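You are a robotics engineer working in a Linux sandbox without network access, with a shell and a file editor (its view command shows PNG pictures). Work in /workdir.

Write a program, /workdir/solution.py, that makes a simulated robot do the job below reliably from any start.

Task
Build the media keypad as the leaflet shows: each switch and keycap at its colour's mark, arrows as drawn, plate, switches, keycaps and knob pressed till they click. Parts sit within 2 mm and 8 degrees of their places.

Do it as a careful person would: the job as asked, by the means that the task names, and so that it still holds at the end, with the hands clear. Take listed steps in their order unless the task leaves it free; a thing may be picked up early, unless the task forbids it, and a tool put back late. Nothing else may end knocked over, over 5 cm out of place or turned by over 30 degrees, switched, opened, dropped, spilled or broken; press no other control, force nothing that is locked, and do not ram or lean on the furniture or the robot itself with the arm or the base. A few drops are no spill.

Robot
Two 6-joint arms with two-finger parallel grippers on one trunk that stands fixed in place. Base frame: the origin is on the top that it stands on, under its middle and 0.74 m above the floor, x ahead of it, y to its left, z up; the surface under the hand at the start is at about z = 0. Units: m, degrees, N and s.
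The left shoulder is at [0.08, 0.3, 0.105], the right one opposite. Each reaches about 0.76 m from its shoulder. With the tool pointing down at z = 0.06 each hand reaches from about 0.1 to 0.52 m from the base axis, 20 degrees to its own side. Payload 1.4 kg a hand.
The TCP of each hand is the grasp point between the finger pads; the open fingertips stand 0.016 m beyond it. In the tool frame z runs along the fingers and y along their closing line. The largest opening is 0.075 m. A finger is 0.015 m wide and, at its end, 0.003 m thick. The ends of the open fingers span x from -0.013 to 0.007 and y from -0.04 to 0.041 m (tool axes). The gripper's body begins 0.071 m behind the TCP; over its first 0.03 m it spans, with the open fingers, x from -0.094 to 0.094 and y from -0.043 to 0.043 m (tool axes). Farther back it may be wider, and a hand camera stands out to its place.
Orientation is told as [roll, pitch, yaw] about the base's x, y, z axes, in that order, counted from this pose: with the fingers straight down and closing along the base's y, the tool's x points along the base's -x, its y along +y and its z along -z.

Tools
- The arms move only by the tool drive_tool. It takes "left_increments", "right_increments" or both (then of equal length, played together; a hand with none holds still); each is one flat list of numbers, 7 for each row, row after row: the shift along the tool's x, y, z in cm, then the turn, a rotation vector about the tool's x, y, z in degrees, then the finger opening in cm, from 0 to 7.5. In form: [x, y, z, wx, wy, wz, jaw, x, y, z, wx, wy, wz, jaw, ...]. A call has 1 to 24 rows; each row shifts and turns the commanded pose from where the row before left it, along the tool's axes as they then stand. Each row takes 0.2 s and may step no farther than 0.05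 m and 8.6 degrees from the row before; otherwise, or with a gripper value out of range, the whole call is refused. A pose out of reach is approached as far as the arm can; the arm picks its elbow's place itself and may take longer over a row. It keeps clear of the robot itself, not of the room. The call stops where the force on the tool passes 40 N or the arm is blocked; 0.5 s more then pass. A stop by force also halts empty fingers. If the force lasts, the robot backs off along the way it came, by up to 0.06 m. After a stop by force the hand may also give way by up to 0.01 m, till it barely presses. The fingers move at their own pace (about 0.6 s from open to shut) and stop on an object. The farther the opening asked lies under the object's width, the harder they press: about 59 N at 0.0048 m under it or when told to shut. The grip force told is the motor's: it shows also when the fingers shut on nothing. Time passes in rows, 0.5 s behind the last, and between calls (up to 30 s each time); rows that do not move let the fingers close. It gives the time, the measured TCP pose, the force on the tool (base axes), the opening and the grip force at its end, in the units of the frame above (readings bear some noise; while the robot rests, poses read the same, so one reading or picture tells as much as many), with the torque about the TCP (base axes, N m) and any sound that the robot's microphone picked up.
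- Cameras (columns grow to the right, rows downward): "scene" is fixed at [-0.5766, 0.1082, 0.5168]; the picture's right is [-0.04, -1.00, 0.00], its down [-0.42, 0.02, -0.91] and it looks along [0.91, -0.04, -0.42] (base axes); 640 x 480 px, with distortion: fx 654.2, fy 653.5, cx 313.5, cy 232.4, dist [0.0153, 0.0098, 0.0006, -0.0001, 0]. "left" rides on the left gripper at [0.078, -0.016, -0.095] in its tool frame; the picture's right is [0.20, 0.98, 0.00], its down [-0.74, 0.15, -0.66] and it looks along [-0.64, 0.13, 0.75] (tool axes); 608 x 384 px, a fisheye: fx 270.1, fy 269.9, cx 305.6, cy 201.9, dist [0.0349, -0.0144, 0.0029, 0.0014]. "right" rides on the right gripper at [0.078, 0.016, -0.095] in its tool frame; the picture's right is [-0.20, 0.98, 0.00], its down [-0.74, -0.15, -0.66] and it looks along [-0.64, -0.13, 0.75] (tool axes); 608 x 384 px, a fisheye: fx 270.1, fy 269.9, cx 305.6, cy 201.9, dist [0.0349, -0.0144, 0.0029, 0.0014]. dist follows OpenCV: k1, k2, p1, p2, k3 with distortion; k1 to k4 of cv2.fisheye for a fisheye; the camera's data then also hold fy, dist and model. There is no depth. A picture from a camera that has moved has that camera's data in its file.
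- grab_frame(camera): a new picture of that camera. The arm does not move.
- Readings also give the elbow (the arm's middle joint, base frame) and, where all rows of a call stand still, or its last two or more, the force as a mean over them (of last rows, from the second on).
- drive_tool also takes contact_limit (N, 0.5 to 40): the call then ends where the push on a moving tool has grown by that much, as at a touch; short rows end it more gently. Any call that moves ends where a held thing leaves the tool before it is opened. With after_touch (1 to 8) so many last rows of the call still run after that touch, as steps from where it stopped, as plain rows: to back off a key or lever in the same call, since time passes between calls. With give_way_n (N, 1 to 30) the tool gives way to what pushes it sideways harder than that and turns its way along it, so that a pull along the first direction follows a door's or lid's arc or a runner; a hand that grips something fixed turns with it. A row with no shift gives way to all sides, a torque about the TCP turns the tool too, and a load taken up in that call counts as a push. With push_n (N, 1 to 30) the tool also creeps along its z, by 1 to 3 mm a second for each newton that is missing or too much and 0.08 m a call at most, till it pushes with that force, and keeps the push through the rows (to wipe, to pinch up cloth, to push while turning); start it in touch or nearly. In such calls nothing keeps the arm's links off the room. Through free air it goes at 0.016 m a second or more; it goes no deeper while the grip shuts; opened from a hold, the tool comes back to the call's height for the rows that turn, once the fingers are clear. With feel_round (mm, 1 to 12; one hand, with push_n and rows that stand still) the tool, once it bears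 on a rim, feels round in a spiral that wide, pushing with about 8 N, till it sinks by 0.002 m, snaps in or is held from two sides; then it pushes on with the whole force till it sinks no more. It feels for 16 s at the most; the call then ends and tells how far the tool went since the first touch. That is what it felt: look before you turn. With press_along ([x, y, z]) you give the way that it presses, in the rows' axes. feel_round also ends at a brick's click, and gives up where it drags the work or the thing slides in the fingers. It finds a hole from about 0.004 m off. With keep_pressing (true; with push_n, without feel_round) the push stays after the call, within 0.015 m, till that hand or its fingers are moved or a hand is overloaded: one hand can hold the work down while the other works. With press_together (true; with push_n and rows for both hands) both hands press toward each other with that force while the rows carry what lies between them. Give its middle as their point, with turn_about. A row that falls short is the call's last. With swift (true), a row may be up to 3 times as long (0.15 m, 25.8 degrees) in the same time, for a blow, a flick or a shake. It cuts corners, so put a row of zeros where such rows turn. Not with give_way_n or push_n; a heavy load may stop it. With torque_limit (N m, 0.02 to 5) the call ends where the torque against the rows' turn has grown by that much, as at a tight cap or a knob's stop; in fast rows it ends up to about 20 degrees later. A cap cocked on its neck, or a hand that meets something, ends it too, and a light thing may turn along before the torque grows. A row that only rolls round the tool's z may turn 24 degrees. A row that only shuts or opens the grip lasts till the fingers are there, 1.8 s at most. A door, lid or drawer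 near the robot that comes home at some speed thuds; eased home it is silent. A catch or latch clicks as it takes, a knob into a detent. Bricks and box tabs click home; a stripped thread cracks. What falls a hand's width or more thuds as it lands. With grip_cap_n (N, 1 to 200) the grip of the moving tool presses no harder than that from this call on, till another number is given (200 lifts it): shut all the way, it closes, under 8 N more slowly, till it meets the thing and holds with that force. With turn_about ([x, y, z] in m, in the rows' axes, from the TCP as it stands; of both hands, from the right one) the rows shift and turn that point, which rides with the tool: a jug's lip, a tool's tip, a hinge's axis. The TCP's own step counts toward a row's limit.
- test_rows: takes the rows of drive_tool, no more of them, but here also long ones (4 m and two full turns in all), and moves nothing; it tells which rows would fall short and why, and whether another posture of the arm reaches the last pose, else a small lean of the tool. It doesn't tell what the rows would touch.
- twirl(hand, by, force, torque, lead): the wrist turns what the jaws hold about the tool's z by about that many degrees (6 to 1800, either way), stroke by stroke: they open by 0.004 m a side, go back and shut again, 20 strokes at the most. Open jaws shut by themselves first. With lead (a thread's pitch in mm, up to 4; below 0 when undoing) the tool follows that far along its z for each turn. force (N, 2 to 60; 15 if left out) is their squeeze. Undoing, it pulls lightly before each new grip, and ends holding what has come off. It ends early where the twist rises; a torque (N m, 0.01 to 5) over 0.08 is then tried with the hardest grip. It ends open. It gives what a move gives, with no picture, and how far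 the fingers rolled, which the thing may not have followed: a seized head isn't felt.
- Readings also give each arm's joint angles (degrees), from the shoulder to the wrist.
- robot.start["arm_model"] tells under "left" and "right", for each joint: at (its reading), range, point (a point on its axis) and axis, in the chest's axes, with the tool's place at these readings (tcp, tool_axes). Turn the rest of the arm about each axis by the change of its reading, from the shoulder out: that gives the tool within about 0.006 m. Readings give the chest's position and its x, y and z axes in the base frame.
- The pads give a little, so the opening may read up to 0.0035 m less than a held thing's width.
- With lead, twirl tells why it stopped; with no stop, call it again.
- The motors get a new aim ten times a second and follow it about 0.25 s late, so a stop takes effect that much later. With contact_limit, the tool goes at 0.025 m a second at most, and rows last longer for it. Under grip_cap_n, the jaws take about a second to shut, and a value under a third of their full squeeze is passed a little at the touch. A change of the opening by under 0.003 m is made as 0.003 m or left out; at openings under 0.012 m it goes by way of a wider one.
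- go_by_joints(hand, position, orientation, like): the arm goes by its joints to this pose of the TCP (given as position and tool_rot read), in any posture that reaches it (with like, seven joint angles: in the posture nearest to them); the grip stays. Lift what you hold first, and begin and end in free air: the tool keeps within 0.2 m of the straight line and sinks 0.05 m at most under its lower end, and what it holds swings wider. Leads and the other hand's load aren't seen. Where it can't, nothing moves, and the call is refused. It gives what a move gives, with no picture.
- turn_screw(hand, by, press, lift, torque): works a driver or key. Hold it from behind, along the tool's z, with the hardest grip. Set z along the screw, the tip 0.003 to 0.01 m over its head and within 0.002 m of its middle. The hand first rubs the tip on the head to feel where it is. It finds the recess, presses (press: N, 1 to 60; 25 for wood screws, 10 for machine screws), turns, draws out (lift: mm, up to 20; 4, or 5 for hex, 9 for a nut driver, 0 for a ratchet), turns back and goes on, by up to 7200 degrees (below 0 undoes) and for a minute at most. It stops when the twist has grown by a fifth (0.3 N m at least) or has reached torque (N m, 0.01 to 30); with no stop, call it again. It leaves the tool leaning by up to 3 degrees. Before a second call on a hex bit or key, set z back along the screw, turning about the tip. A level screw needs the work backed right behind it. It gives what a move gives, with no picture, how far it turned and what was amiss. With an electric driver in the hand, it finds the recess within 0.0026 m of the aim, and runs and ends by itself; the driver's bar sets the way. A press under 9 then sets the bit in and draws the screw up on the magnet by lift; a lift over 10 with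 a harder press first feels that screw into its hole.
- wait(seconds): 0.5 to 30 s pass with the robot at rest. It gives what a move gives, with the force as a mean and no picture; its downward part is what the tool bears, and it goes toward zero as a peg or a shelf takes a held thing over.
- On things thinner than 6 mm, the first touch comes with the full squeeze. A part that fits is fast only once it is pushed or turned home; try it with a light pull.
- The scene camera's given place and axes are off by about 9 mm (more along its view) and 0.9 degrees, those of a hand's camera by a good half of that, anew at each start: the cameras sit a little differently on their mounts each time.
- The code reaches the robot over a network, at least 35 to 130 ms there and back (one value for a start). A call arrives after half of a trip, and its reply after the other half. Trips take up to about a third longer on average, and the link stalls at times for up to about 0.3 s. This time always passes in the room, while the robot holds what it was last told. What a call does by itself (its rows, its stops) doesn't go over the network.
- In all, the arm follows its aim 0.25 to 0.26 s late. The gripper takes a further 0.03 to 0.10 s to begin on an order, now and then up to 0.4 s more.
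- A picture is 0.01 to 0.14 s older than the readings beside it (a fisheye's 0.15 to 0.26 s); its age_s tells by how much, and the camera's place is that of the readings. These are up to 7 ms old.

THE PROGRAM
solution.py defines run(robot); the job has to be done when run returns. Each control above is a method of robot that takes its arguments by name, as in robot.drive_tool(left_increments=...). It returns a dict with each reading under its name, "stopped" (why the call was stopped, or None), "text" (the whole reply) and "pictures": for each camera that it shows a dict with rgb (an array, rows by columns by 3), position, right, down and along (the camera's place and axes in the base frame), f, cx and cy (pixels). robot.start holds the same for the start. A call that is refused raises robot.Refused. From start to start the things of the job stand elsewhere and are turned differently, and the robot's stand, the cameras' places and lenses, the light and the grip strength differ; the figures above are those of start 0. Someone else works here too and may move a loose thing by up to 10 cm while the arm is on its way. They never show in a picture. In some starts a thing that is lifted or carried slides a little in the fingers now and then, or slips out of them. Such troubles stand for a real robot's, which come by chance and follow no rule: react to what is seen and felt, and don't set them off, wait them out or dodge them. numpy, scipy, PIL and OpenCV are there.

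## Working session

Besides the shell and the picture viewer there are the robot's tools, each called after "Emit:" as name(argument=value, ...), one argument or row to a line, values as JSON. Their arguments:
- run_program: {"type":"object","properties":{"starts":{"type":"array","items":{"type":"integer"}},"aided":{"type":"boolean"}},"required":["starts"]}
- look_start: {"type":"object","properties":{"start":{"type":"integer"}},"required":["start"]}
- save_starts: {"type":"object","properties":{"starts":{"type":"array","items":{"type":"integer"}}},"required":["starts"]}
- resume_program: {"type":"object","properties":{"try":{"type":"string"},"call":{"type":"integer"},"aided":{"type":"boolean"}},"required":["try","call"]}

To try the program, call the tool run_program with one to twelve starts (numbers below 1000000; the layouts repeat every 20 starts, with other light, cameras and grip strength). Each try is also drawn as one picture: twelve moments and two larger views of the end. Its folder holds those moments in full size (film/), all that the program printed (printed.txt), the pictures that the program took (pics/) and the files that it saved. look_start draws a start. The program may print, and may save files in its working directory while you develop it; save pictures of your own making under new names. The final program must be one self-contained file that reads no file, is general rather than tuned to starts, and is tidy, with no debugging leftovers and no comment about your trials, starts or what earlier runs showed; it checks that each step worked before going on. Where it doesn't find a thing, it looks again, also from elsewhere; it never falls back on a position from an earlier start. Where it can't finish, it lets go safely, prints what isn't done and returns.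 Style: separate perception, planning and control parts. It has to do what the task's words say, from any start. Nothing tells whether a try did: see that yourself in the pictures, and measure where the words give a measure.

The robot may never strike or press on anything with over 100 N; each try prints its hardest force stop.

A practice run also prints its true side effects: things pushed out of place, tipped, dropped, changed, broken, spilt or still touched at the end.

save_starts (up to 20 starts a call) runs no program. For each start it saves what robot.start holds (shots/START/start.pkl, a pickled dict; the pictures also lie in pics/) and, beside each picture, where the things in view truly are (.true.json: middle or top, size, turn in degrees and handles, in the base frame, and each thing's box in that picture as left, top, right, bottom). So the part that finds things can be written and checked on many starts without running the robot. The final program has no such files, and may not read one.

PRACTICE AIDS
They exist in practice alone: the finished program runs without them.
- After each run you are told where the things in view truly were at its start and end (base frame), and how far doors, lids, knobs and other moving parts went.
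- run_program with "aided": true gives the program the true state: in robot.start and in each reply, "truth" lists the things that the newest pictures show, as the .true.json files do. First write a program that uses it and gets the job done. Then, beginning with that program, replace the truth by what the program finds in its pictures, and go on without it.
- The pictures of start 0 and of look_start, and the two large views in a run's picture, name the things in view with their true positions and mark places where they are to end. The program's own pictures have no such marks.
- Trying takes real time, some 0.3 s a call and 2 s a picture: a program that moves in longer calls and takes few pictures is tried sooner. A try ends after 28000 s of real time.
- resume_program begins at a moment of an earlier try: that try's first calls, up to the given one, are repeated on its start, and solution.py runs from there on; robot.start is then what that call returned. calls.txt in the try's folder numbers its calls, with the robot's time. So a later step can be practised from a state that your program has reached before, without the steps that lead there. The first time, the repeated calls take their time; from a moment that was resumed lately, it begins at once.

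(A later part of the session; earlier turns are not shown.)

```bash
cd /workdir; cat src/a_geometry.py src/b_shapes.py
```

```text
"""Builds the media keypad: board, plate, five switches, five keycaps and the knob.

Lengths are in mm and angles in degrees unless said otherwise. A pose is a 4x4 matrix.
A twist is a shift and a rotation vector (rad) about a frame's own origin, in its parent's axes.
"""
import contextlib
import itertools
from dataclasses import dataclass

import cv2
import numpy as np
from scipy.linalg import block_diag
from scipy.ndimage import binary_fill_holes
from scipy.spatial import ConvexHull
from scipy.spatial.transform import Rotation

# ======================================================================================
# Geometry
# ======================================================================================

DEG = np.pi / 180
X, Y, Z = np.eye(3)
POINTING_DOWN = np.diag([-1.0, 1.0, -1.0])


def spin(vector):
    """Rotation matrix of a rotation vector (rad)."""
    return cv2.Rodrigues(np.array(vector, float))[0]


def spin_about(axis, angles):
    """Rotation matrices about the axis of that number, for one angle (rad) or a stack of them."""
    cross = np.cross(np.eye(3), np.eye(3)[axis])
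    angles = np.asarray(angles)[..., None, None]
    return np.eye(3) + np.sin(angles) * cross + (1 - np.cos(angles)) * cross @ cross


def spin_vector(rotation):
    return Rotation.from_matrix(rotation).as_rotvec()


def pose(position=(0, 0, 0), rotation=None):
    matrix = np.eye(4)
    matrix[:3, 3] = position
    if rotation is not None:
        matrix[:3, :3] = rotation
    return matrix


def turn(axis, degrees):
    return pose(rotation=spin(axis * degrees * DEG))


def shift(x=0.0, y=0.0, z=0.0):
    return pose((x, y, z))


def inverse(frame):
    return pose(-frame[:3, :3].T @ frame[:3, 3], frame[:3, :3].T)


def apply(frame, points):
    """Points in the parent of one frame, or of each of a stack of frames."""
    if frame.ndim == 2:
        return np.asarray(points, float) @ frame[:3, :3].T + frame[:3, 3]
    return points @ frame[:, :3, :3].transpose(0, 2, 1) + frame[:, None, :3, 3]


def moved(frame, twist):
    return pose(frame[:3, 3] + twist[:3], spin(twist[3:]) @ frame[:3, :3])


def twist_between(start, end):
    return np.r_[end[:3, 3] - start[:3, 3], spin_vector(end[:3, :3] @ start[:3, :3].T)]


def gap(start, end):
    """Distance and angle between two poses."""
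    twist = twist_between(start, end)
    return np.linalg.norm(twist[:3]), np.linalg.norm(twist[3:]) / DEG


def carried_twist(lever):
    """Matrix that takes a body's twist to the twist of a frame at that lever from its origin."""
    matrix = np.eye(6)
    matrix[:3, 3:] = np.cross(np.eye(3), lever).T
    return matrix


def twist_axes(rotation):
    return np.kron(np.eye(2), rotation)


def unit(vectors):
    return vectors / (np.linalg.norm(vectors, axis=-1, keepdims=True) + 1e-12)


def spread(shifts, turns):
    """Covariance of a twist from its standard deviations in mm and degrees."""
    return np.diag(np.r_[np.ones(3) * shifts, np.ones(3) * turns * DEG] ** 2)


def ramp(values, low, high):
    """Rises from 0 at low to 1 at high."""
    return np.clip((values - low) / (high - low), 0, 1)


def tilt(frames):
    """Angle between the vertical and the z axis of a frame, or of each of a stack of them."""
    return np.arccos(frames[..., 2, 2].clip(-1, 1)) / DEG


def distance_to_segment(points, start, end):
    along = end - start
    share = (((points - start) * along).sum(-1, keepdims=True) / (along * along).sum(-1, keepdims=True)).clip(0, 1)
    return np.linalg.norm(points - start - share * along, axis=-1)


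class Solid:
    """A convex body of one tone, with convex holes through it. With no step its edges are not looked for."""

    def __init__(self, tone, vertices, holes=(), step=1.5):
        self.tone, self.step = tone, step
        self.vertices = np.array(vertices, float)
        self.holes = [Solid(tone, hole, step=step and min(step, 2.5)) for hole in holes]
        self.centre = self.vertices.mean(0)
        self.radius = np.linalg.norm(self.vertices - self.centre, axis=1).max()
        hull = ConvexHull(self.vertices)
        self.planes = hull.equations[np.unique(hull.equations.round(4), axis=0, return_index=True)[1]]
        edges = [np.delete(hull.simplices[face], corner)
                 for face, neighbours in enumerate(hull.neighbors)
                 for corner, other in enumerate(neighbours)
                 if other > face and hull.equations[face, :3] @ hull.equations[other, :3] < 0.9999]
        self.samples = self._sample(np.array(edges), step)

    def placed(self, frame, step):
        return Solid(self.tone, apply(frame, self.vertices), [apply(frame, hole.vertices) for hole in self.holes], step)

    def _sample(self, edges, step):
        """Points along the edges, as the edge's two vertices, the share of the way and the count."""
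        lengths = np.linalg.norm(self.vertices[edges[:, 1]] - self.vertices[edges[:, 0]], axis=1)
        counts = (np.maximum(1, np.round(lengths / (step or 1))) * (lengths > 0.3) * bool(step)).astype(int)
        shares = np.array([(k + 0.5) / n for n in counts for k in range(n)])
        return (*np.repeat(edges, counts, axis=0).T, shares, np.repeat(counts, counts))

    def edge_points(self):
        """Points on all edges, and the piece of edge that each stands for."""
        first, second, shares, counts = self.samples
        along = self.vertices[second] - self.vertices[first]
        own = (self.vertices[first] + shares[:, None] * along, along / counts[:, None])
        return [np.vstack(part) for part in zip(own, *(hole.edge_points() for hole in self.holes))]

    def _span(self, eye, rays):
        slope = rays @ self.planes[:, :3].T
        slope[slope == 0] = 1e-12
        reach = -(self.planes[:, :3] @ eye + self.planes[:, 3]) / slope
        return np.where(slope < 0, reach, 0).max(1), np.where(slope > 0, reach, np.inf).min(1)

    def depth(self, eye, rays):
        """How far each ray goes till it meets the solid; infinite where it misses."""
        depth = np.full(len(rays), np.inf)
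        offset = self.centre - eye
        near = np.flatnonzero(offset @ offset - (rays @ offset) ** 2 < self.radius ** 2)
        if len(near):
            enter, leave = self._span(eye, rays[near])
            for hole in self.holes:
                start, end = hole._span(eye, rays[near])
                enter = np.where((start <= enter + 1e-4) & (enter < end), end + 1e-4, enter)
            depth[near] = np.where(enter < leave, enter, np.inf)
        return depth


def ring(radius, z, x=0.0, y=0.0, sides=16):
    angles = np.arange(sides) * 2 * np.pi / sides
    radius = radius / np.cos(np.pi / sides) ** (2 / 3)
    return np.c_[x + radius * np.cos(angles), y + radius * np.sin(angles), np.full(sides, z)]


def rectangle(half_x, half_y, z, x=0.0, y=0.0, corner=0.0):
    """Outline of a level rectangle with rounded corners."""
    angles = np.array([0, 45, 90]) * DEG if corner else np.zeros(1)
    quarter = np.c_[half_x + corner * (np.cos(angles) - 1), half_y + corner * (np.sin(angles) - 1)]
    outline = np.vstack([quarter * signs for signs in itertools.product((1, -1), repeat=2)])
    return np.c_[outline + (x, y), np.full(len(outline), z)]


def prism(outline, height):
    return np.vstack([outline, outline + height * Z])


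# ======================================================================================
# The parts and the robot, as known beforehand
# ======================================================================================
# The keypad's x points toward the knob and the colour marks lie at -y. Each part's origin
# is the middle of its lowest face when it stands as it will in the keypad.

COLOURS = ("red", "yellow", "green", "blue", "purple")
KEY_X = dict(zip(COLOURS, (-64, -41, -18, 5, 28)))
KNOB_X = 58
PINS = ((-81, 15), (-81, -15), (81, 0))


def bore(radius, low, high, x=0.0, y=0.0):
    return prism(ring(radius, low, x, y, 12), high - low)


def taper(low_half, low, high_half, high, corner=0.0):
    return np.vstack([rectangle(half, half, z, corner=corner) for half, z in ((low_half, low), (high_half, high))])


def case_shape():
    solids = [Solid("black", prism(rectangle(87.4, 22.6, 3, corner=1.5), 9), step=4),
              *(Solid("black", prism(rectangle(72, 3.5, 12, y=y), 3.3), step=8) for y in (-15.6, 15.6)),
              Solid("black", prism(rectangle(88, 23.5, 0), 4), step=None)]
    for pin in PINS:
        solids.append(Solid("brass", bore(3.7, 12, 15.4, *pin)))
        solids.append(Solid("brass", np.vstack([bore(2.2, 15.4, 21.8, *pin), ring(0.8, 24, *pin, 12)])))
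    return solids


def board_shape():
    holes = [bore(2.88, 0, 1.4, *pin) for pin in PINS] + [bore(2.27, 0, 1.4, x) for x in KEY_X.values()]
    return [Solid("board", prism(rectangle(88, 23.95, 0, corner=3), 1.4), holes, step=4),
            Solid("steel", prism(rectangle(6, 6, 1.4, KNOB_X), 5.2), step=None),
            Solid("steel", bore(3, 6.6, 19, KNOB_X)),
            Solid("steel", prism(rectangle(4.5, 3.7, 1.4, 40, 20.5), 3.2), step=None)]


def plate_shape():
    holes = [bore(2.92, -0.1, 5, *pin) for pin in PINS]
    holes += [taper(7.3, -0.1, 7.17, 5) + x * X for x in (*KEY_X.values(), KNOB_X)]
    holes.append(prism(rectangle(6, 6, -0.1, 40, 21), 5.1))
    marks = [Solid(colour, prism(rectangle(6.96, 2.95, 5, x, -19), 0.03), step=3) for colour, x in KEY_X.items()]
    return [Solid("white", prism(rectangle(89, 26, -0.1, corner=3.5), 5.1), holes, step=4), *marks]


def switch_shape(colour):
    return [Solid("black", prism(ring(1.9, 0, sides=8), 3)),
            Solid("black", taper(6.55, 3.05, 6.91, 7.57, 0.94)),
            Solid(colour, taper(7.62, 7.57, 7.62, 8.65)),
            Solid(colour, taper(7.6, 8.65, 6.53, 13.91, 1.84)),
            Solid("white", taper(2.61, 13.91, 2.61, 17.91), step=1.2)]


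CAP_TOP = 10.93


def keycap_shape(colour):
    def arrow(back, tip, half):
        return np.array([(back, -half, CAP_TOP), (back, half, CAP_TOP), (tip, 0, CAP_TOP)])

    double = [arrow(-4.04, -0.29, 2.88), arrow(0.23, 4.04, 2.88)]
    signs = {"red": [ring(3.1, CAP_TOP, sides=12)], "yellow": [half * (-1, 1, 1) for half in double],
             "green": [arrow(-2.18, 3.28, 4.25)], "blue": double, "purple": [rectangle(2.85, 2.85, CAP_TOP)]}
    body = np.vstack([rectangle(9.03, 9.03, 0, corner=2.23), rectangle(7.71, 7.71, CAP_TOP, corner=1.95)])
    return [Solid(colour, body), *(Solid("white", prism(sign, 0.05), step=1.2) for sign in signs[colour])]


def knob_shape(skirt_step):
    top = [ring(radius, z, sides=24) for radius, z in ((10.66, 10), (10.66, 14.4), (10.4, 14.9))]
    return [Solid("black", np.vstack(top), step=2.5), Solid("black", prism(ring(10.66, 0, sides=24), 10), step=skirt_step)]


# One finger in the tool's frame, with its pad at y = 0: its cross sections from tip to root.
TIP_X, TIP_Z = 1.5, 15.5
TIP = np.array([TIP_X, 0, TIP_Z])
FINGER = ([(6.9, 0, TIP_Z), (6.9, 2.8, TIP_Z), (-3.9, 0, TIP_Z), (-3.9, 2.8, TIP_Z), (-15.7, 0, 2.6)],
          [(7.05, 0.86, -11.7), (7.05, 7.5, -11.7), (-28.7, 0.86, -11.7), (-28.7, 4, -11.7)],
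          [(7, 3.4, -53.9), (7, 25.2, -53.9), (-66.3, 3.4, -53.9), (-66.3, 8, -53.9)],
          [(7, 4.4, -78.4), (7, 25, -78.4), (-86, 4.4, -78.4), (-86, 12, -78.4)])


def fingers_shape(opening):
    return [Solid("finger", (np.array(low + high) + opening / 2 * Y) * (1, side, 1), step=3)
            for side in (1, -1) for low, high in zip(FINGER, FINGER[1:])]


def hand_probes(opening):
    """Points on the outside of the fingers, the gripper's body, the camera and the wrist."""
    heights = (-78.4, -53.9, -11.7, 2.6, TIP_Z)
    sections = [(7, 25, -86, 12), (7, 25, -66, 8), (7, 7.5, -29, 4), (7, 5, -16, 2), (7, 2.8, -3.9, 2.8)]
    finger = [(7, 0, TIP_Z), (-3.9, 0, TIP_Z), (-16, 0, 2.6), *itertools.product((-90, -77), (2, 12, 22), (-51,))]
    for z in (TIP_Z, 9, 2.6, -4.5, -12, -25, -40, -54, -71):
        corners = np.array([np.interp(z, heights, values) for values in zip(*sections)])
        finger += [(*point, z) for point in np.linspace(corners[:2], corners[2:], 4)]
    finger = np.array(finger) + opening / 2 * Y
    boxes = (((-94, 10), range(-45, 46, 15), (-71, -101)), ((-110,), range(-45, 46, 15), (-103,)),
             ((63, 88), (-33, 0, 33), (-83,)), ((97,), (-33, 0, 33), (-100, -117)), ((-80, -8), (-36, 36), (-140, -210)))
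    return np.vstack([finger, finger * (1, -1, 1), *(list(itertools.product(*box)) for box in boxes)])


def hand_balls(opening, sign):
    """Centres and radii of the balls that the robot keeps clear of itself."""
    finger = np.array([(0, 0, 8, 11), (-10, -1, -31, 26), (-13, 8, -65, 29), (-78, 10, -63, 24)]) + (0, opening / 2, 0, 0)
    balls = np.vstack([finger, finger * (1, -1, 1, 1), (-43, 0, -119, 32), (-48, 0, -180, 43), (84, sign * 19, -115, 20)])
    return balls[:, :3], balls[:, 3]


@dataclass
class Design:
    """What the leaflet tells of a part, and how it is handled."""

    name: str
    solids: list
    tone: str               # the colour by which it is spotted
    seat: tuple = ()        # its origin in the keypad
    turns: tuple = (0,)     # the turns about its upright at which it looks the same
    rests: tuple = ()       # the other ways in which it may lie, as turns about its x and y
    tips: tuple = ()        # the leans, told alike, from which it tips into one of these when it is let go
    widths: dict = None     # for each turn of the fingers about its upright, the width between them
    diagonal: float = 0     # its width across the corners, if it may be moved to a better place by them
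    grip: tuple = ()        # the point that is gripped
    floor: float = 0        # how low the fingers may reach on it
    rim: float = 0          # how high over its seat it is caught when the aim is off
    sunk: float = 0         # how high it seems to stand at most once it has gone in
    force: float = 0        # the hardest push (N) to make it click; none where it only lies in place
    crown: tuple = ()       # the point on which a fingertip may press it home
    clarity: float = 0      # the share of its outline that a picture must show for it to be recognised
    matt: list = None       # its shape for a fit in the hand, without the edges that fade as they mirror the plate
    reversible: bool = False    # whether it looks the same upside down

    def resting(self, leans=()):
        """Its poses on a level top: upright, at any such leans, and as it may lie."""
        points = np.vstack([solid.vertices for solid in self.solids])
        frames = [turn(X, roll) @ turn(Y, pitch) for roll, pitch in ((0, 0), *leans, *self.rests)]
        return [shift(z=-apply(frame, points)[:, 2].min()) @ frame for frame in frames]

    def grasps(self):
        """Tool poses in its frame, with their widths. However the tool is pitched, it reaches to the floor."""
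        ways = [(yaw, pitch, width) for yaw, width in self.widths.items() for pitch in range(-180, 180, 15)]
        ways += [(yaw, pitch, self.diagonal) for yaw in range(45, 360, 90) for pitch in range(-30, 31, 15) if self.diagonal]
        for yaw, pitch, width in ways:
            slant = abs((pitch + 45) % 90 - 45) * DEG
            depth = (self.grip[2] - self.floor - 5.4 * np.sin(slant)) / np.cos(slant)
            axes = turn(Z, yaw) @ pose(rotation=POINTING_DOWN) @ turn(Y, pitch)
            yield shift(*self.grip) @ axes @ shift(-TIP_X, 0, depth - TIP_Z), width


def designs():
    """The case, then the other parts in the leaflet's order."""
    quarters, sides = (0, 90, 180, 270), np.array([(1, 0), (-1, 0), (0, 1), (0, -1)])
    yield Design("keypad case", case_shape(), "black")
    yield Design("circuit board", board_shape(), "green", (0, 0, 15.4), rests=((0, 12), (0, -12), (0, 25), (0, -25)),
                 widths=dict.fromkeys(quarters, 12), grip=(KNOB_X, 0, 4.5), floor=2.8, rim=8.6, sunk=4.5)
    yield Design("switch plate", plate_shape(), "white", (0, 0, 17),
                 widths={0: 52, 180: 52}, grip=(0, 0, 2.5), floor=0.8, rim=7, sunk=3.2, force=32, crown=(0, 15, 5))
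    for colour, x in KEY_X.items():
        yield Design(colour + " key switch", switch_shape(colour), colour, (x, 0, 14.44),
                     quarters, ((0, 99), (0, 31), (0, 78), (0, 137)),
                     widths=dict.fromkeys(quarters, 15), diagonal=20, grip=(0, 0, 11.5), floor=9.4,
                     rim=4.6, sunk=1.5, force=20, crown=(0, 0, 18), clarity=0.71)
    for colour, x in KEY_X.items():
        yield Design(colour + " keycap", keycap_shape(colour), colour, (x, 0, 30.3),
                     quarters if colour in ("red", "purple") else (0,), (*102 * sides, (180, 0)), tuple(35 * sides),
                     widths=dict.fromkeys(quarters, 17.5), diagonal=23, grip=(0, 0, 5.5), floor=3.5,
                     rim=2.2, sunk=0.5, force=24, crown=(0, 0, CAP_TOP), clarity=0.86)
    twelfths = tuple(range(0, 360, 30))
    yield Design("volume knob", knob_shape(2.5), "black", (KNOB_X, 0, 24), twelfths, ((0, 90), (0, 180)), ((0, 25), (0, 110)),
                 widths=dict.fromkeys(twelfths, 21.3), grip=(0, 0, 7.5), floor=5,
                 rim=10.5, sunk=4, force=32, crown=(0, 0, 15), clarity=0.85, matt=knob_shape(None), reversible=True)


class Chain:
    """The links of one arm: swivel, shoulder, elbow, wrist pitch, wrist yaw and roll."""

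    LOW = np.array([-148, -88, 2, -88, 2, -118.0])
    HIGH = np.array([173, 118, 175, 88, 178, 118.0])
    SHOULDER = np.array([20, 0, 105.0])
    UPPER, FORE, BEND, WRIST = 264.0, 252.25, 13.77, 74.5
    TOOL = np.array([44, 0, 165.9])
    PARKED = np.array([0, -20, 115, 82, 90, 0.0])

    def __init__(self, side):
        self.sign = 1 if side == "right" else -1
        self.foot = np.array([60, -self.sign * 300.0, 0])

    def skeleton(self, joints):
        """Places of the shoulder, the elbow and the two wrist axes, for one set of joint angles or a stack."""
        swivel, shoulder, elbow, pitch = np.moveaxis(joints, -1, 0)[:4, ..., None] * DEG
        outward = np.cos(swivel) * X + self.sign * np.sin(swivel) * Y
        slopes = (shoulder, shoulder + elbow - self.BEND * DEG, shoulder + elbow + pitch)
        points = [self.foot + self.SHOULDER[0] * outward + self.SHOULDER[2] * Z]
        for length, slope in zip((self.UPPER, self.FORE, self.WRIST), slopes):
            points.append(points[-1] + length * (np.sin(slope) * outward + np.cos(slope) * Z))
        return points

    def tool(self, joints):
        swivel, shoulder, elbow, pitch, yaw, roll = np.moveaxis(joints, -1, 0) * DEG
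        axes = (spin_about(2, self.sign * swivel) @ spin_about(1, shoulder + elbow + pitch)
                @ spin_about(0, self.sign * (yaw - np.pi / 2)) @ spin_about(2, self.sign * roll))
        tools = np.tile(np.eye(4), (*np.shape(swivel), 1, 1))
        tools[..., :3, :3], tools[..., :3, 3] = axes, self.skeleton(joints)[-1] + axes @ self.TOOL
        return tools

    def slopes(self, joints, point=(0, 0, 0)):
        """Twist of a point of the tool per degree of each joint."""
        here, *nudged = self.tool(np.vstack([joints, joints + 0.01 * np.eye(6)])) @ pose(point)
        return np.array([twist_between(here, there) for there in nudged]).T / 0.01

    def joints(self, tools):
        """Joint angles for one tool pose or a stack of them; NaN where out of reach."""
        axes = tools[..., :3, :3]
        wrist = tools[..., :3, 3] - axes @ self.TOOL - self.foot
        swivel = np.arctan2(wrist[..., 1], wrist[..., 0])
        cos, sin = np.cos(swivel)[..., None], np.sin(swivel)[..., None]
        ahead = cos * axes[..., 0, :] + sin * axes[..., 1, :]
        aside = cos * axes[..., 1, :] - sin * axes[..., 0, :]
        slope = np.arctan2(ahead[..., 2], axes[..., 2, 2]) % (2 * np.pi)
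        out = np.hypot(wrist[..., 0], wrist[..., 1]) - self.SHOULDER[0] - self.WRIST * np.sin(slope)
        up = wrist[..., 2] - self.SHOULDER[2] - self.WRIST * np.cos(slope)
        fold = (out ** 2 + up ** 2 - self.UPPER ** 2 - self.FORE ** 2) / (2 * self.UPPER * self.FORE)
        fold = np.arccos(np.where(np.abs(fold) < 1, fold, np.nan))
        shoulder = np.arctan2(out, up) - np.arctan2(self.FORE * np.sin(fold), self.UPPER + self.FORE * np.cos(fold))
        elbow = fold + self.BEND * DEG
        yaw = np.pi / 2 - self.sign * np.arcsin(aside[..., 2].clip(-1, 1))
        roll = self.sign * np.arctan2(aside[..., 0], aside[..., 1])
        return np.stack([self.sign * swivel, shoulder, elbow, slope - shoulder - elbow, yaw, roll], -1) / DEG

    def margin(self, joints):
        """Degrees left to the nearest joint limit or to a stretched elbow."""
        low = np.maximum(self.LOW, (-180, -180, self.BEND + 12, -180, 0, -180))
        return np.nan_to_num(np.minimum(joints - low, self.HIGH - joints).min(-1), nan=-90)

    def clearance(self, joints, centres, radii, berth=0):
        """Room left between balls on the tool and the robot itself, with a berth round its pole and the other arm parked."""
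        shoulder, elbow, wrist, _ = (point[:, None] for point in self.skeleton(joints))
        hand = apply(self.tool(joints), centres)
        forearm = wrist + np.array([0, 0.33, 0.5, 0.67, 0.83])[:, None] * (elbow - wrist)
        balls = np.concatenate([hand, forearm], 1) * (1, -self.sign, 1)
        capsules = (((0, 0, 0), (0, 0, 22), 53 + berth), ((7, 0, 74), (-257, 0, 674), 23 + berth),
                    ((65, 220, 40), (65, 380, 40), 32), ((65, -220, 40), (65, -380, 40), 32),
                    ((80, -300, 105), (-10, -300, 353), 65), ((210, -300, 160), (215, -300, 250), 80),
                    ((215, -300, 260), (215, -300, 400), 130))
        room = np.min([distance_to_segment(balls, np.array(start), np.array(end)) - radius
                       for start, end, radius in capsules], axis=0) - np.r_[radii, 40, 35, 38, 38, 38]
        return np.minimum(room.min(1), (distance_to_segment(hand, shoulder, elbow) - radii - 43).min(1))
```

```bash
cd /workdir; cat src/c_view.py src/d_belief.py
```

```text
# ======================================================================================
# Perception: pictures and the fitting of shapes to them
# ======================================================================================

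HUES = {"red": (1.0, 0.16, 0.14), "yellow": (1.0, 0.72, 0.05), "green": (0.2, 1.0, 0.35),
        "blue": (0.15, 0.42, 1.0), "purple": (0.6, 0.22, 1.0), "board": (0.2, 1.0, 0.45),
        "brass": (1.0, 0.7, 0.1)}
CHROMA = {tone: unit(np.array(rgb) - np.mean(rgb)) for tone, rgb in HUES.items()}
TONES = [*HUES, "white", "black", "steel", "finger", None]
NOTHING = TONES.index(None)


def contrast(inner, outer):
    """Weights on red, green and blue that give more on the inner tone than on the outer one."""
    grey = np.full(3, 0.58)
    if inner in CHROMA or outer in CHROMA:
        weights = CHROMA.get(inner, 0) - CHROMA.get(outer, 0)
        return unit(weights + 0.7 * grey * ((inner == "white") - (outer == "white")))
    rank = {"black": 0, "finger": 1, None: 2, "steel": 2, "white": 3}
    return grey * np.sign(rank[inner] - rank[outer])


CONTRAST = np.array([[contrast(inner, outer) for outer in TONES] for inner in TONES])


class View:
    """A picture of a hand's fisheye camera, down to the row where the gripper's body begins."""

    def __init__(self, picture):
        self.rgb = picture["rgb"].astype(np.float32)
        self.focal = np.array([picture["f"], picture["fy"]])
        self.centre = np.array([picture["cx"], picture["cy"]])
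        self.lens = np.r_[np.array(picture["dist"])[::-1], 1.0]
        self.size = np.array([self.rgb.shape[1], self.centre[1] + 0.38 * self.focal[1]])

    def project(self, points):
        radius = np.hypot(points[..., 0], points[..., 1]) + 1e-12
        angle = np.arctan2(radius, points[..., 2])
        scale = angle * np.polyval(self.lens, angle ** 2) / radius
        return points[..., :2] * scale[..., None] * self.focal + self.centre

    def rays(self, pixels):
        flat = (np.asarray(pixels, float) - self.centre) / self.focal
        bent = np.linalg.norm(flat, axis=-1, keepdims=True) + 1e-12
        angle = bent
        for _ in range(6):
            angle = bent / np.polyval(self.lens, angle ** 2)
        return np.concatenate([flat * np.sin(angle) / bent, np.cos(angle)], -1)

    def shows(self, pixels, margin=4):
        within = np.linalg.norm((pixels - self.centre) / self.focal, axis=-1) < 1.08
        return within & ((pixels > margin) & (pixels < self.size - 1 - margin)).all(-1)

    def sample(self, pixels, image=None):
        pixels = pixels.astype(np.float32)
        image = self.rgb if image is None else image
        return cv2.remap(image, pixels[..., 0], pixels[..., 1], cv2.INTER_CUBIC)


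class SceneView(View):
    """A picture of the fixed camera, whose lens bends too little to matter here."""

    def __init__(self, picture):
        super().__init__(picture)
        self.size = np.array(self.rgb.shape[1::-1])

    def project(self, points):
        return points[..., :2] / points[..., 2:].clip(1) * self.focal + self.centre


def camera_pose(picture):
    axes = Rotation.from_matrix(np.array([picture[key] for key in ("right", "down", "along")]).T)
    return pose(np.array(picture["position"]) * 1000, axes.as_matrix())


def cast(scene, rays):
    """Follows rays from the camera into a scene of (solids, pose). Gives depth, tone and entry."""
    depth = np.full(len(rays), np.inf)
    tone = np.full(len(rays), NOTHING)
    entry = np.full(len(rays), -1)
    for index, (solids, frame) in enumerate(scene):
        eye, local = inverse(frame)[:3, 3], rays @ frame[:3, :3]
        for solid in solids:
            found = solid.depth(eye, local)
            nearer = found < depth
            depth[nearer], tone[nearer], entry[nearer] = found[nearer], TONES.index(solid.tone), index
    return depth, tone, entry


class Outline:
    """The points of a shape at which a picture should show a clean step from one tone to another."""

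    CLEAR = 1.8

    def __init__(self, view, solids, frame, others=()):
        self.view = view
        parts = [solid.edge_points() for solid in solids]
        points, pieces = (np.vstack(part) for part in zip(*parts))
        own = np.concatenate([np.full(len(p), TONES.index(s.tone)) for s, (p, _) in zip(solids, parts)])
        seen = apply(frame, points)
        across = unit(np.cross(seen, pieces @ frame[:3, :3].T))
        scene = [(solids, frame), *others]
        index = np.flatnonzero(view.shows(view.project(seen)))

        def tones(reach):
            return [cast(scene, unit(unit(seen[index]) + side * reach * across[index]))[1] for side in (-1, 1)]

        low, high = tones(2e-5)
        step = (low != high) & ((low == own[index]) | (high == own[index]))
        index, low, high = index[step], low[step], high[step]
        wide_low, wide_high = tones(self.CLEAR / view.focal[0])
        clean = (wide_low == low) & (wide_high == high) & CONTRAST[low, high].any(1)
        self.index, self.low, self.high = index[clean], low[clean], high[clean]
        self.points, self.pieces = points[self.index], pieces[self.index]
        self.weights = CONTRAST[self.high, self.low]

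    def __len__(self):
        return len(self.points)

    def place(self, frame):
        """Pixels, their normals toward the second tone, lengths, and movement per twist of the shape."""
        seen = apply(frame, self.points)
        pieces = self.pieces @ frame[:3, :3].T
        pixels = self.view.project(seen)
        slopes = np.stack([self.view.project(seen + 0.01 * axis) - pixels for axis in (X, Y, Z)], -1) / 0.01
        along = np.einsum("nij,nj->ni", slopes, pieces)
        normals = unit(along)[:, ::-1] * (-1, 1)
        pull = np.einsum("ni,nij->nj", normals, slopes)
        jacobian = np.c_[pull, np.cross(seen - frame[:3, 3], pull)]
        return pixels, normals, np.linalg.norm(along, axis=1), jacobian

    def across(self, pixels, normals, offsets):
        """Colours at these offsets along each normal."""
        line = pixels[:, None] + offsets[:, None] * normals[:, None]
        aside = 0.8 * normals[:, None, ::-1] * (-1, 1)
        return sum(self.view.sample(line + k * aside) for k in (-1, 0, 1)) / 3

    def adapt(self, pixels, normals):
        """Turns the weights toward the steps that the picture shows, since shadows drain colours."""
        colours = self.across(pixels, normals, np.array([-2.2, -1.4, 1.4, 2.2]))
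        steps = (colours[:, 2:] - colours[:, :2]).mean(1)
        usual = CONTRAST[self.high, self.low]
        expected = (steps * usual).sum(1)
        self.weights = unit(steps + 3 * usual * expected.clip(0)[:, None])

    def search(self, pixels, normals, reach):
        """Looks along each normal for the step. Gives its offset in pixels and its strength."""
        offsets = np.arange(-reach - 1.25, reach + 1.26, 0.25)
        profile = np.einsum("nsc,nc->ns", self.across(pixels, normals, offsets), self.weights)
        steps, offsets = profile[:, 6:] - profile[:, :-6], offsets[3:-3]
        before, here, after = steps[:, :-4], steps[:, 2:-2], steps[:, 4:]
        peaks = np.where((here >= before) & (here >= after), here, 0)
        best = np.argmax(np.sqrt(peaks.clip(0)) * np.exp(-0.5 * (offsets[2:-2] / (0.8 * reach)) ** 2), 1)
        before, here, after, strength = (a[np.arange(len(best)), best] for a in (before, here, after, peaks))
        fine = 0.25 * (after - before) / np.maximum(2 * here - before - after, 1e-6)
        return offsets[2:-2][best] + fine.clip(-0.5, 0.5), strength.clip(0)


class Fit:
    """A shape's pose in a camera's frame, fitted to the picture from a guess with a covariance."""

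    def __init__(self, view, solids, guess, covariance, others=(), start=None, reaches=(4, 3, 2, 1.8, 1.5, 1.5)):
        self.pose = guess if start is None else start
        self.information, self.gradient = np.zeros((6, 6)), np.zeros(6)
        self.support = self.length = 0.0
        prior = np.linalg.inv(covariance + spread(1e-3, 1e-3))
        for stage, reach in enumerate(reaches):
            if stage in (0, 2):
                self.outline = Outline(view, solids, self.pose, others)
            if len(self.outline) < 6:
                self.support = self.length = 0.0
                return
            self._step(reach, prior, twist_between(guess, self.pose))

    def _step(self, reach, prior, drift):
        pixels, normals, lengths, jacobian = self.outline.place(self.pose)
        lengths = lengths.clip(0, 5)
        if reach < 2:
            self.outline.adapt(pixels, normals)
        offsets, strength = self.outline.search(pixels, normals, reach)
        trust = lengths / 3 / (0.15 ** 2 + (3.0 / (strength + 1e-3)) ** 2) * (strength > 5)
        twist = np.zeros(6)
        for scale in np.geomspace(reach, reach / 4, 5):
            weights = trust / (1 + ((offsets - jacobian @ twist) / scale) ** 2) ** 2 * min(1, 2.25 / reach ** 2)
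            self.information = jacobian.T @ (weights[:, None] * jacobian)
            twist = np.linalg.solve(self.information + prior, jacobian.T @ (weights * offsets) - prior @ drift)
        self.misses = offsets - jacobian @ twist
        self.gradient = jacobian.T @ (weights * self.misses)
        self.agrees = (np.abs(self.misses) < 0.7) & (strength > 6)
        self.length = lengths.sum()
        self.support = lengths[self.agrees].sum() / self.length
        self.pose = moved(self.pose, twist)


SCATTER = np.vstack([np.zeros(6), np.random.default_rng(0).standard_normal((1499, 6))])


def hunt(view, solids, guess, covariance, others=()):
    """Coarse to fine search for the pose, within a covariance, whose outline meets the most steps."""
    outline = Outline(view, solids, guess, others)
    if len(outline) < 6:
        return guess
    _, normals, _, jacobian = outline.place(guess)
    root = np.linalg.cholesky(covariance + spread(1e-3, 1e-3))
    width = np.sqrt(((jacobian @ root) ** 2).sum(1).mean())
    few = slice(None, None, 1 + len(outline) // 90)
    while width > 1.0:
        reach = max(1.2, 0.25 * width)
        image = cv2.GaussianBlur(view.rgb, (0, 0), 0.6 * reach)
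        twists = 1.3 * SCATTER @ root.T
        levers = outline.points[few] @ guess[:3, :3].T
        pixels = view.project(guess[:3, 3] + levers + twists[:, None, :3] + np.cross(twists[:, None, 3:], levers))
        across = reach * normals[few]
        steps = ((view.sample(pixels + across, image) - view.sample(pixels - across, image)) * outline.weights[few]).sum(-1)
        scores = (steps / (np.abs(steps) + 15) * view.shows(pixels)).mean(1) - 0.002 * (SCATTER ** 2).sum(1)
        guess = moved(guess, twists[scores.argmax()])
        root, width = 0.35 * root, 0.35 * width
    return guess


# ======================================================================================
# Perception: what is believed about the arms and the parts
# ======================================================================================


def tool_pose(position, angles):
    return pose(position, Rotation.from_euler("xyz", angles, degrees=True).as_matrix() @ POINTING_DOWN)


def read_pose(reply, side):
    return tool_pose(np.array(reply[side + "_position"]) * 1000, reply[side + "_tool_rot"])


def read_joints(reply, side, chain):
    """The joint readings, sharpened by the pose reading since both are rounded."""
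    joints = np.delete(reply[side + "_joint angles"], 2)
    slopes, trust = chain.slopes(joints), np.linalg.inv(spread(0.06, 0.04))
    miss = twist_between(chain.tool(joints), read_pose(reply, side))
    return joints + np.linalg.solve(slopes.T @ trust @ slopes + np.eye(6) / 0.03 ** 2, slopes.T @ trust @ miss)


class Belief:
    """One Kalman filter over the arms' errors and the parts' poses. Each member owns a block of it."""

    def __init__(self):
        self.members = []
        self.covariance = np.zeros((0, 0))

    def join(self, member, covariance):
        size = len(self.covariance)
        member.block = np.arange(size, size + len(covariance))
        self.members.append(member)
        self.covariance = np.pad(self.covariance, (0, len(covariance)))
        self.loosen(member.block, covariance)

    def blank(self):
        return np.zeros((6, len(self.covariance)))

    def loosen(self, block, covariance):
        self.covariance[np.ix_(block, block)] += covariance

    def replace(self, block, jacobian, covariance):
        """Makes a block a linear function of the whole state, plus noise."""
        change = np.eye(len(self.covariance))
        change[block] = jacobian
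        self.covariance = change @ self.covariance @ change.T
        self.loosen(block, covariance)

    def doubt(self, jacobian):
        return jacobian @ self.covariance @ jacobian.T

    def learn(self, jacobian, information, gradient):
        """Takes in a measurement of jacobian @ state, given as information and information @ miss."""
        gain = self.covariance @ jacobian.T @ np.linalg.inv(np.eye(len(jacobian)) + information @ self.doubt(jacobian))
        change = gain @ gradient
        self.covariance = self.covariance - gain @ information @ jacobian @ self.covariance
        self.covariance = (self.covariance + self.covariance.T) / 2
        for member in self.members:
            member.correct(change[member.block])


class Hand:
    """Where a hand and its camera truly are, given what the motors read.

    Its state is an offset and a gain for each joint, the play of the swivel, the twist of the
    arm's foot, a wobble for what these leave unexplained near the present posture, and the
    camera's seat on the tool.
    """

    USUAL = np.array([0, 40, 90, 55, 90, 0.0])
    WOBBLE = spread(0.5, 0.15)
    PLAY = 0.15

    def __init__(self, belief, side, start):
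        self.belief, self.side, self.chain = belief, side, Chain(side)
        self.joints = read_joints(start, side, self.chain)
        self.opening = start[side + "_grip_width"] * 1000
        self.fingers = fingers_shape(self.opening)
        picture = start["pictures"][side]
        self.view = View(picture)
        self.seat = inverse(read_pose(start, side)) @ camera_pose(picture)
        self.errors = np.r_[0, 0.6, np.zeros(10), self.PLAY, np.zeros(4), -0.6 * DEG, 0]
        self.wobble = np.zeros(6)
        self.slack = 0.0
        joint_doubt = np.diag(np.r_[1, 0.5, 0.5, 2.5, 2, 2.5, np.full(6, 0.004), 0.02] ** 2)
        belief.join(self, block_diag(joint_doubt, spread(40, 0.6), self.WOBBLE, spread(5, 0.35)))
        self.wobble_block, self.seat_block = self.block[19:25], self.block[25:]
        self._anchor()

    def _anchor(self):
        """However the joints err, the fingertips start out within some millimetres of where they are read."""
        information = np.eye(3) / 3 ** 2
        miss = twist_between(self.pose, self.chain.tool(self.joints))[:3]
        self.belief.learn(self.jacobian()[:3], information, information @ miss)

    def correct(self, change):
        self.errors += change[:19]
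        self.wobble += change[19:25]
        self.seat = moved(self.seat, change[25:])

    def read(self, reply):
        before, self.joints = self.joints, read_joints(reply, self.side, self.chain)
        opening = reply[self.side + "_grip_width"] * 1000
        if abs(opening - self.opening) > 0.15:
            self.opening, self.fingers = opening, fingers_shape(opening)
        distance, angle = gap(self.chain.tool(before), self.chain.tool(self.joints))
        if distance > 0.25 or angle > 0.15:
            self.slack = np.clip(self.slack - (self.joints[0] - before[0]) / self.PLAY, -1, 1)
            keep = np.exp(-0.03 - distance / 200 - angle / 60)
            self.wobble *= keep
            fade = self.belief.blank()
            fade[:, self.wobble_block] = keep * np.eye(6)
            self.belief.replace(self.wobble_block, fade, (1 - keep ** 2) * self.WOBBLE)

    def _foot_error(self, errors):
        return moved(pose(self.chain.foot), errors[13:]) @ pose(-self.chain.foot)

    def _true_joints(self, joints, errors):
        return joints + errors[:6] + errors[6:12] * (joints - self.USUAL)

    def _true_pose(self, joints, errors):
        joints = self._true_joints(joints, errors)
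        joints[0] += errors[12] * self.slack
        return moved(self._foot_error(errors) @ self.chain.tool(joints), self.wobble)

    @property
    def pose(self):
        return self._true_pose(self.joints, self.errors)

    @property
    def camera(self):
        return self.pose @ self.seat

    def tools_at(self, joints):
        """Where the tool would truly be at these readings."""
        return self._foot_error(self.errors) @ self.chain.tool(self._true_joints(joints, self.errors))

    def joints_for(self, tools):
        """What the joints should read for the tool to be truly at a pose."""
        joints = self.chain.joints(inverse(self._foot_error(self.errors)) @ tools)
        return self.USUAL + (joints - self.errors[:6] - self.USUAL) / (1 + self.errors[6:12])

    def joints_near(self, tool, point, free=(0, 1, 2, 3, 4, 5)):
        """The same for a pose close by. With four free joints, only a point's place and the yaw are met."""
        joints, free = self.joints.copy(), list(free)
        rows = [0, 1, 2, 5] if len(free) == 4 else slice(None)
        for _ in range(3):
            miss = twist_between(self._true_pose(joints, self.errors) @ pose(point), tool @ pose(point))
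            joints[free] += np.linalg.solve(self.chain.slopes(joints, point)[rows][:, free], miss[rows])
        return joints

    def jacobian(self):
        """The tool's twist per change of the state."""
        here, jacobian = self.pose, self.belief.blank()
        for index, nudge in zip(self.block, 1e-4 * np.eye(19)):
            jacobian[:, index] = twist_between(here, self._true_pose(self.joints, self.errors + nudge)) / 1e-4
        jacobian[:, self.wobble_block] = np.eye(6)
        return jacobian

    def doubt(self):
        """By how many degrees the tool may be turned from where it is believed to point."""
        return np.sqrt(np.diag(self.belief.doubt(self.jacobian()))[3:].mean()) / DEG

    def riding(self, frame, block):
        """Pose and Jacobian in the room of a frame that rides on the tool."""
        tool = self.pose
        jacobian = carried_twist(tool[:3, :3] @ frame[:3, 3]) @ self.jacobian()
        jacobian[:, block] = twist_axes(tool[:3, :3])
        return tool @ frame, jacobian


def relative(base, other):
    """Pose and Jacobian of one frame in another, from those of both in the room."""
    (base_pose, base_jacobian), (other_pose, other_jacobian) = base, other
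    difference = other_jacobian - carried_twist(other_pose[:3, 3] - base_pose[:3, 3]) @ base_jacobian
    return inverse(base_pose) @ other_pose, twist_axes(base_pose[:3, :3].T) @ difference


class Part:
    """A part of the keypad. Its frame is told in the room, or in the tool of the hand that holds it."""

    def __init__(self, belief, design):
        self.belief, self.design, self.name = belief, design, design.name
        self.frame = self.holder = self.pinch = self.last_seen = None
        self.solids = design.solids
        self.points = np.vstack([solid.vertices for solid in self.solids])
        self.radius = np.linalg.norm(self.points, axis=1).max()
        self.large = self.radius > 50
        self.has_arrow = not self.large and len(design.turns) == 1
        self.votes = np.zeros(4)    # for the quarter turns at which its arrow may point
        self.lenience = 0.0         # how much worse than usual a picture may match it and still be taken for it
        self.tampings = 0
        self.tumbled = False        # whether it has had to be found anew after it was held
        belief.join(self, np.zeros((6, 6)))

    def correct(self, change):
        if self.frame is not None:
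            self.frame = moved(self.frame, change)

    @property
    def pose(self):
        return self.holder.pose @ self.frame if self.holder else self.frame

    def contour(self):
        """A coarse grid of points over the box around it."""
        spans = zip(self.points.min(0), self.points.max(0))
        return np.array(list(itertools.product(*(np.linspace(low, high, int((high - low) / 25) + 2) for low, high in spans))))

    def settled(self, frame):
        """The pose into which it tips about its lowest point, to lie in the nearest way that it can."""
        up = min((rest[2, :3] for rest in self.design.resting()), key=lambda up: np.linalg.norm(up - frame[2, :3]))
        pivot = min(apply(frame, self.points), key=lambda point: point[2])
        return pose(pivot, spin(np.cross(frame[:3, :3] @ up, Z))) @ pose(-pivot) @ frame

    def located(self):
        if self.holder:
            return self.holder.riding(self.frame, self.block)
        jacobian = self.belief.blank()
        jacobian[:, self.block] = np.eye(6)
        return self.frame, jacobian

    def alternatives(self):
        """How it may have moved since it was last seen, the usual first: each a rarity, a frame and a covariance."""
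        if not self.holder:
            yield 0, self.frame, np.zeros((6, 6))
            yield 0.13, self.frame, spread((3, 3, 1), (0.5, 0.5, 2) if self.large else (4, 4, 8))
            if self.large:
                yield 0.22, self.frame, spread((14, 14, 3), (1, 1, 5))
            return
        swings = () if self.design.matt else ((0.2, -15), (0.2, 15), (0.22, -30), (0.22, 30))
        for rarity, angle in ((0, 0), (0.13, 0), *swings):
            frame = shift(*TIP) @ turn(Y, angle) @ shift(*-TIP) @ self.frame
            slide = spread((1.8, 0.3, 1.8), (1.5, 6, 1.5)) if rarity else spread((0.15, 0.03, 0.15), (0.1, 0.5, 0.1))
            pivot = carried_twist(frame[:3, 3] - TIP)
            yield rarity, frame, pivot @ slide @ pivot.T

    def strays(self, frame):
        """Whether a frame in the tool would have the part too far from where it was pinched to be still held."""
        return np.linalg.norm(apply(frame, self.pinch) - TIP) > 5 + self.radius / 8

    def put(self, frame, covariance):
        self.frame, self.holder, self.votes, self.tumbled = frame, None, np.zeros(4), self.pinch is not None
        self.belief.replace(self.block, self.belief.blank(), covariance)

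    def _retell(self, change):
        self.frame = self.frame @ change
        if self.holder:
            self.pinch = apply(inverse(change), self.pinch)

    def vote(self, scores):
        """Turns the frame to where most pictures so far have shown the arrow."""
        self.votes += scores
        best = self.votes.argmax()
        self.votes = np.roll(self.votes, -best)
        self._retell(turn(Z, 90 * best))

    def reverse(self):
        """Takes what was believed to be its top for its bottom."""
        self._retell(shift(z=self.points[:, 2].max()) @ turn(X, 180))

    def pass_to(self, hand, covariance):
        """Tells the part in another hand's frame, or in the room's."""
        place = self.located()
        self.frame, jacobian = relative((hand.pose, hand.jacobian()), place) if hand else place
        self.holder = hand
        self.belief.replace(self.block, jacobian, covariance)

    def grip(self, hand, grasp):
        """Passes the part to a hand whose pads have centred it and squared it up."""
        self.pass_to(hand, spread((0.4, 2, 0.4), (2, 2, 4)))
        self.pinch, self.tampings = apply(grasp, TIP), 0
        miss = twist_between(self.frame, inverse(grasp))
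        miss[1] = -apply(self.frame, self.pinch)[1]
        jacobian = self.belief.blank()
        jacobian[:, self.block] = np.eye(6)
        jacobian[1, self.block] = carried_twist(self.frame[:3, :3] @ self.pinch)[1]
        information = np.diag([0, 1 / 0.3, 0, 1 / (1.5 * DEG), 0, 1 / DEG]) ** 2
        self.belief.learn(jacobian, information, information @ miss)

    def loosen(self, shifts, turns):
        self.belief.loosen(self.block, spread(shifts, turns))

    def forget(self):
        self.last_seen, self.frame, self.holder = self.pose[:3, 3], None, None

    def take_on(self, part, frame):
        """Makes a mounted part a piece of this one. A large part covers what lies below, except the pins."""
        if part.large:
            self.solids = [solid.placed(np.eye(4), solid.step if solid.tone == "brass" else None) for solid in self.solids]
        self.solids = self.solids + [solid.placed(frame, solid.step) for solid in part.solids]
```

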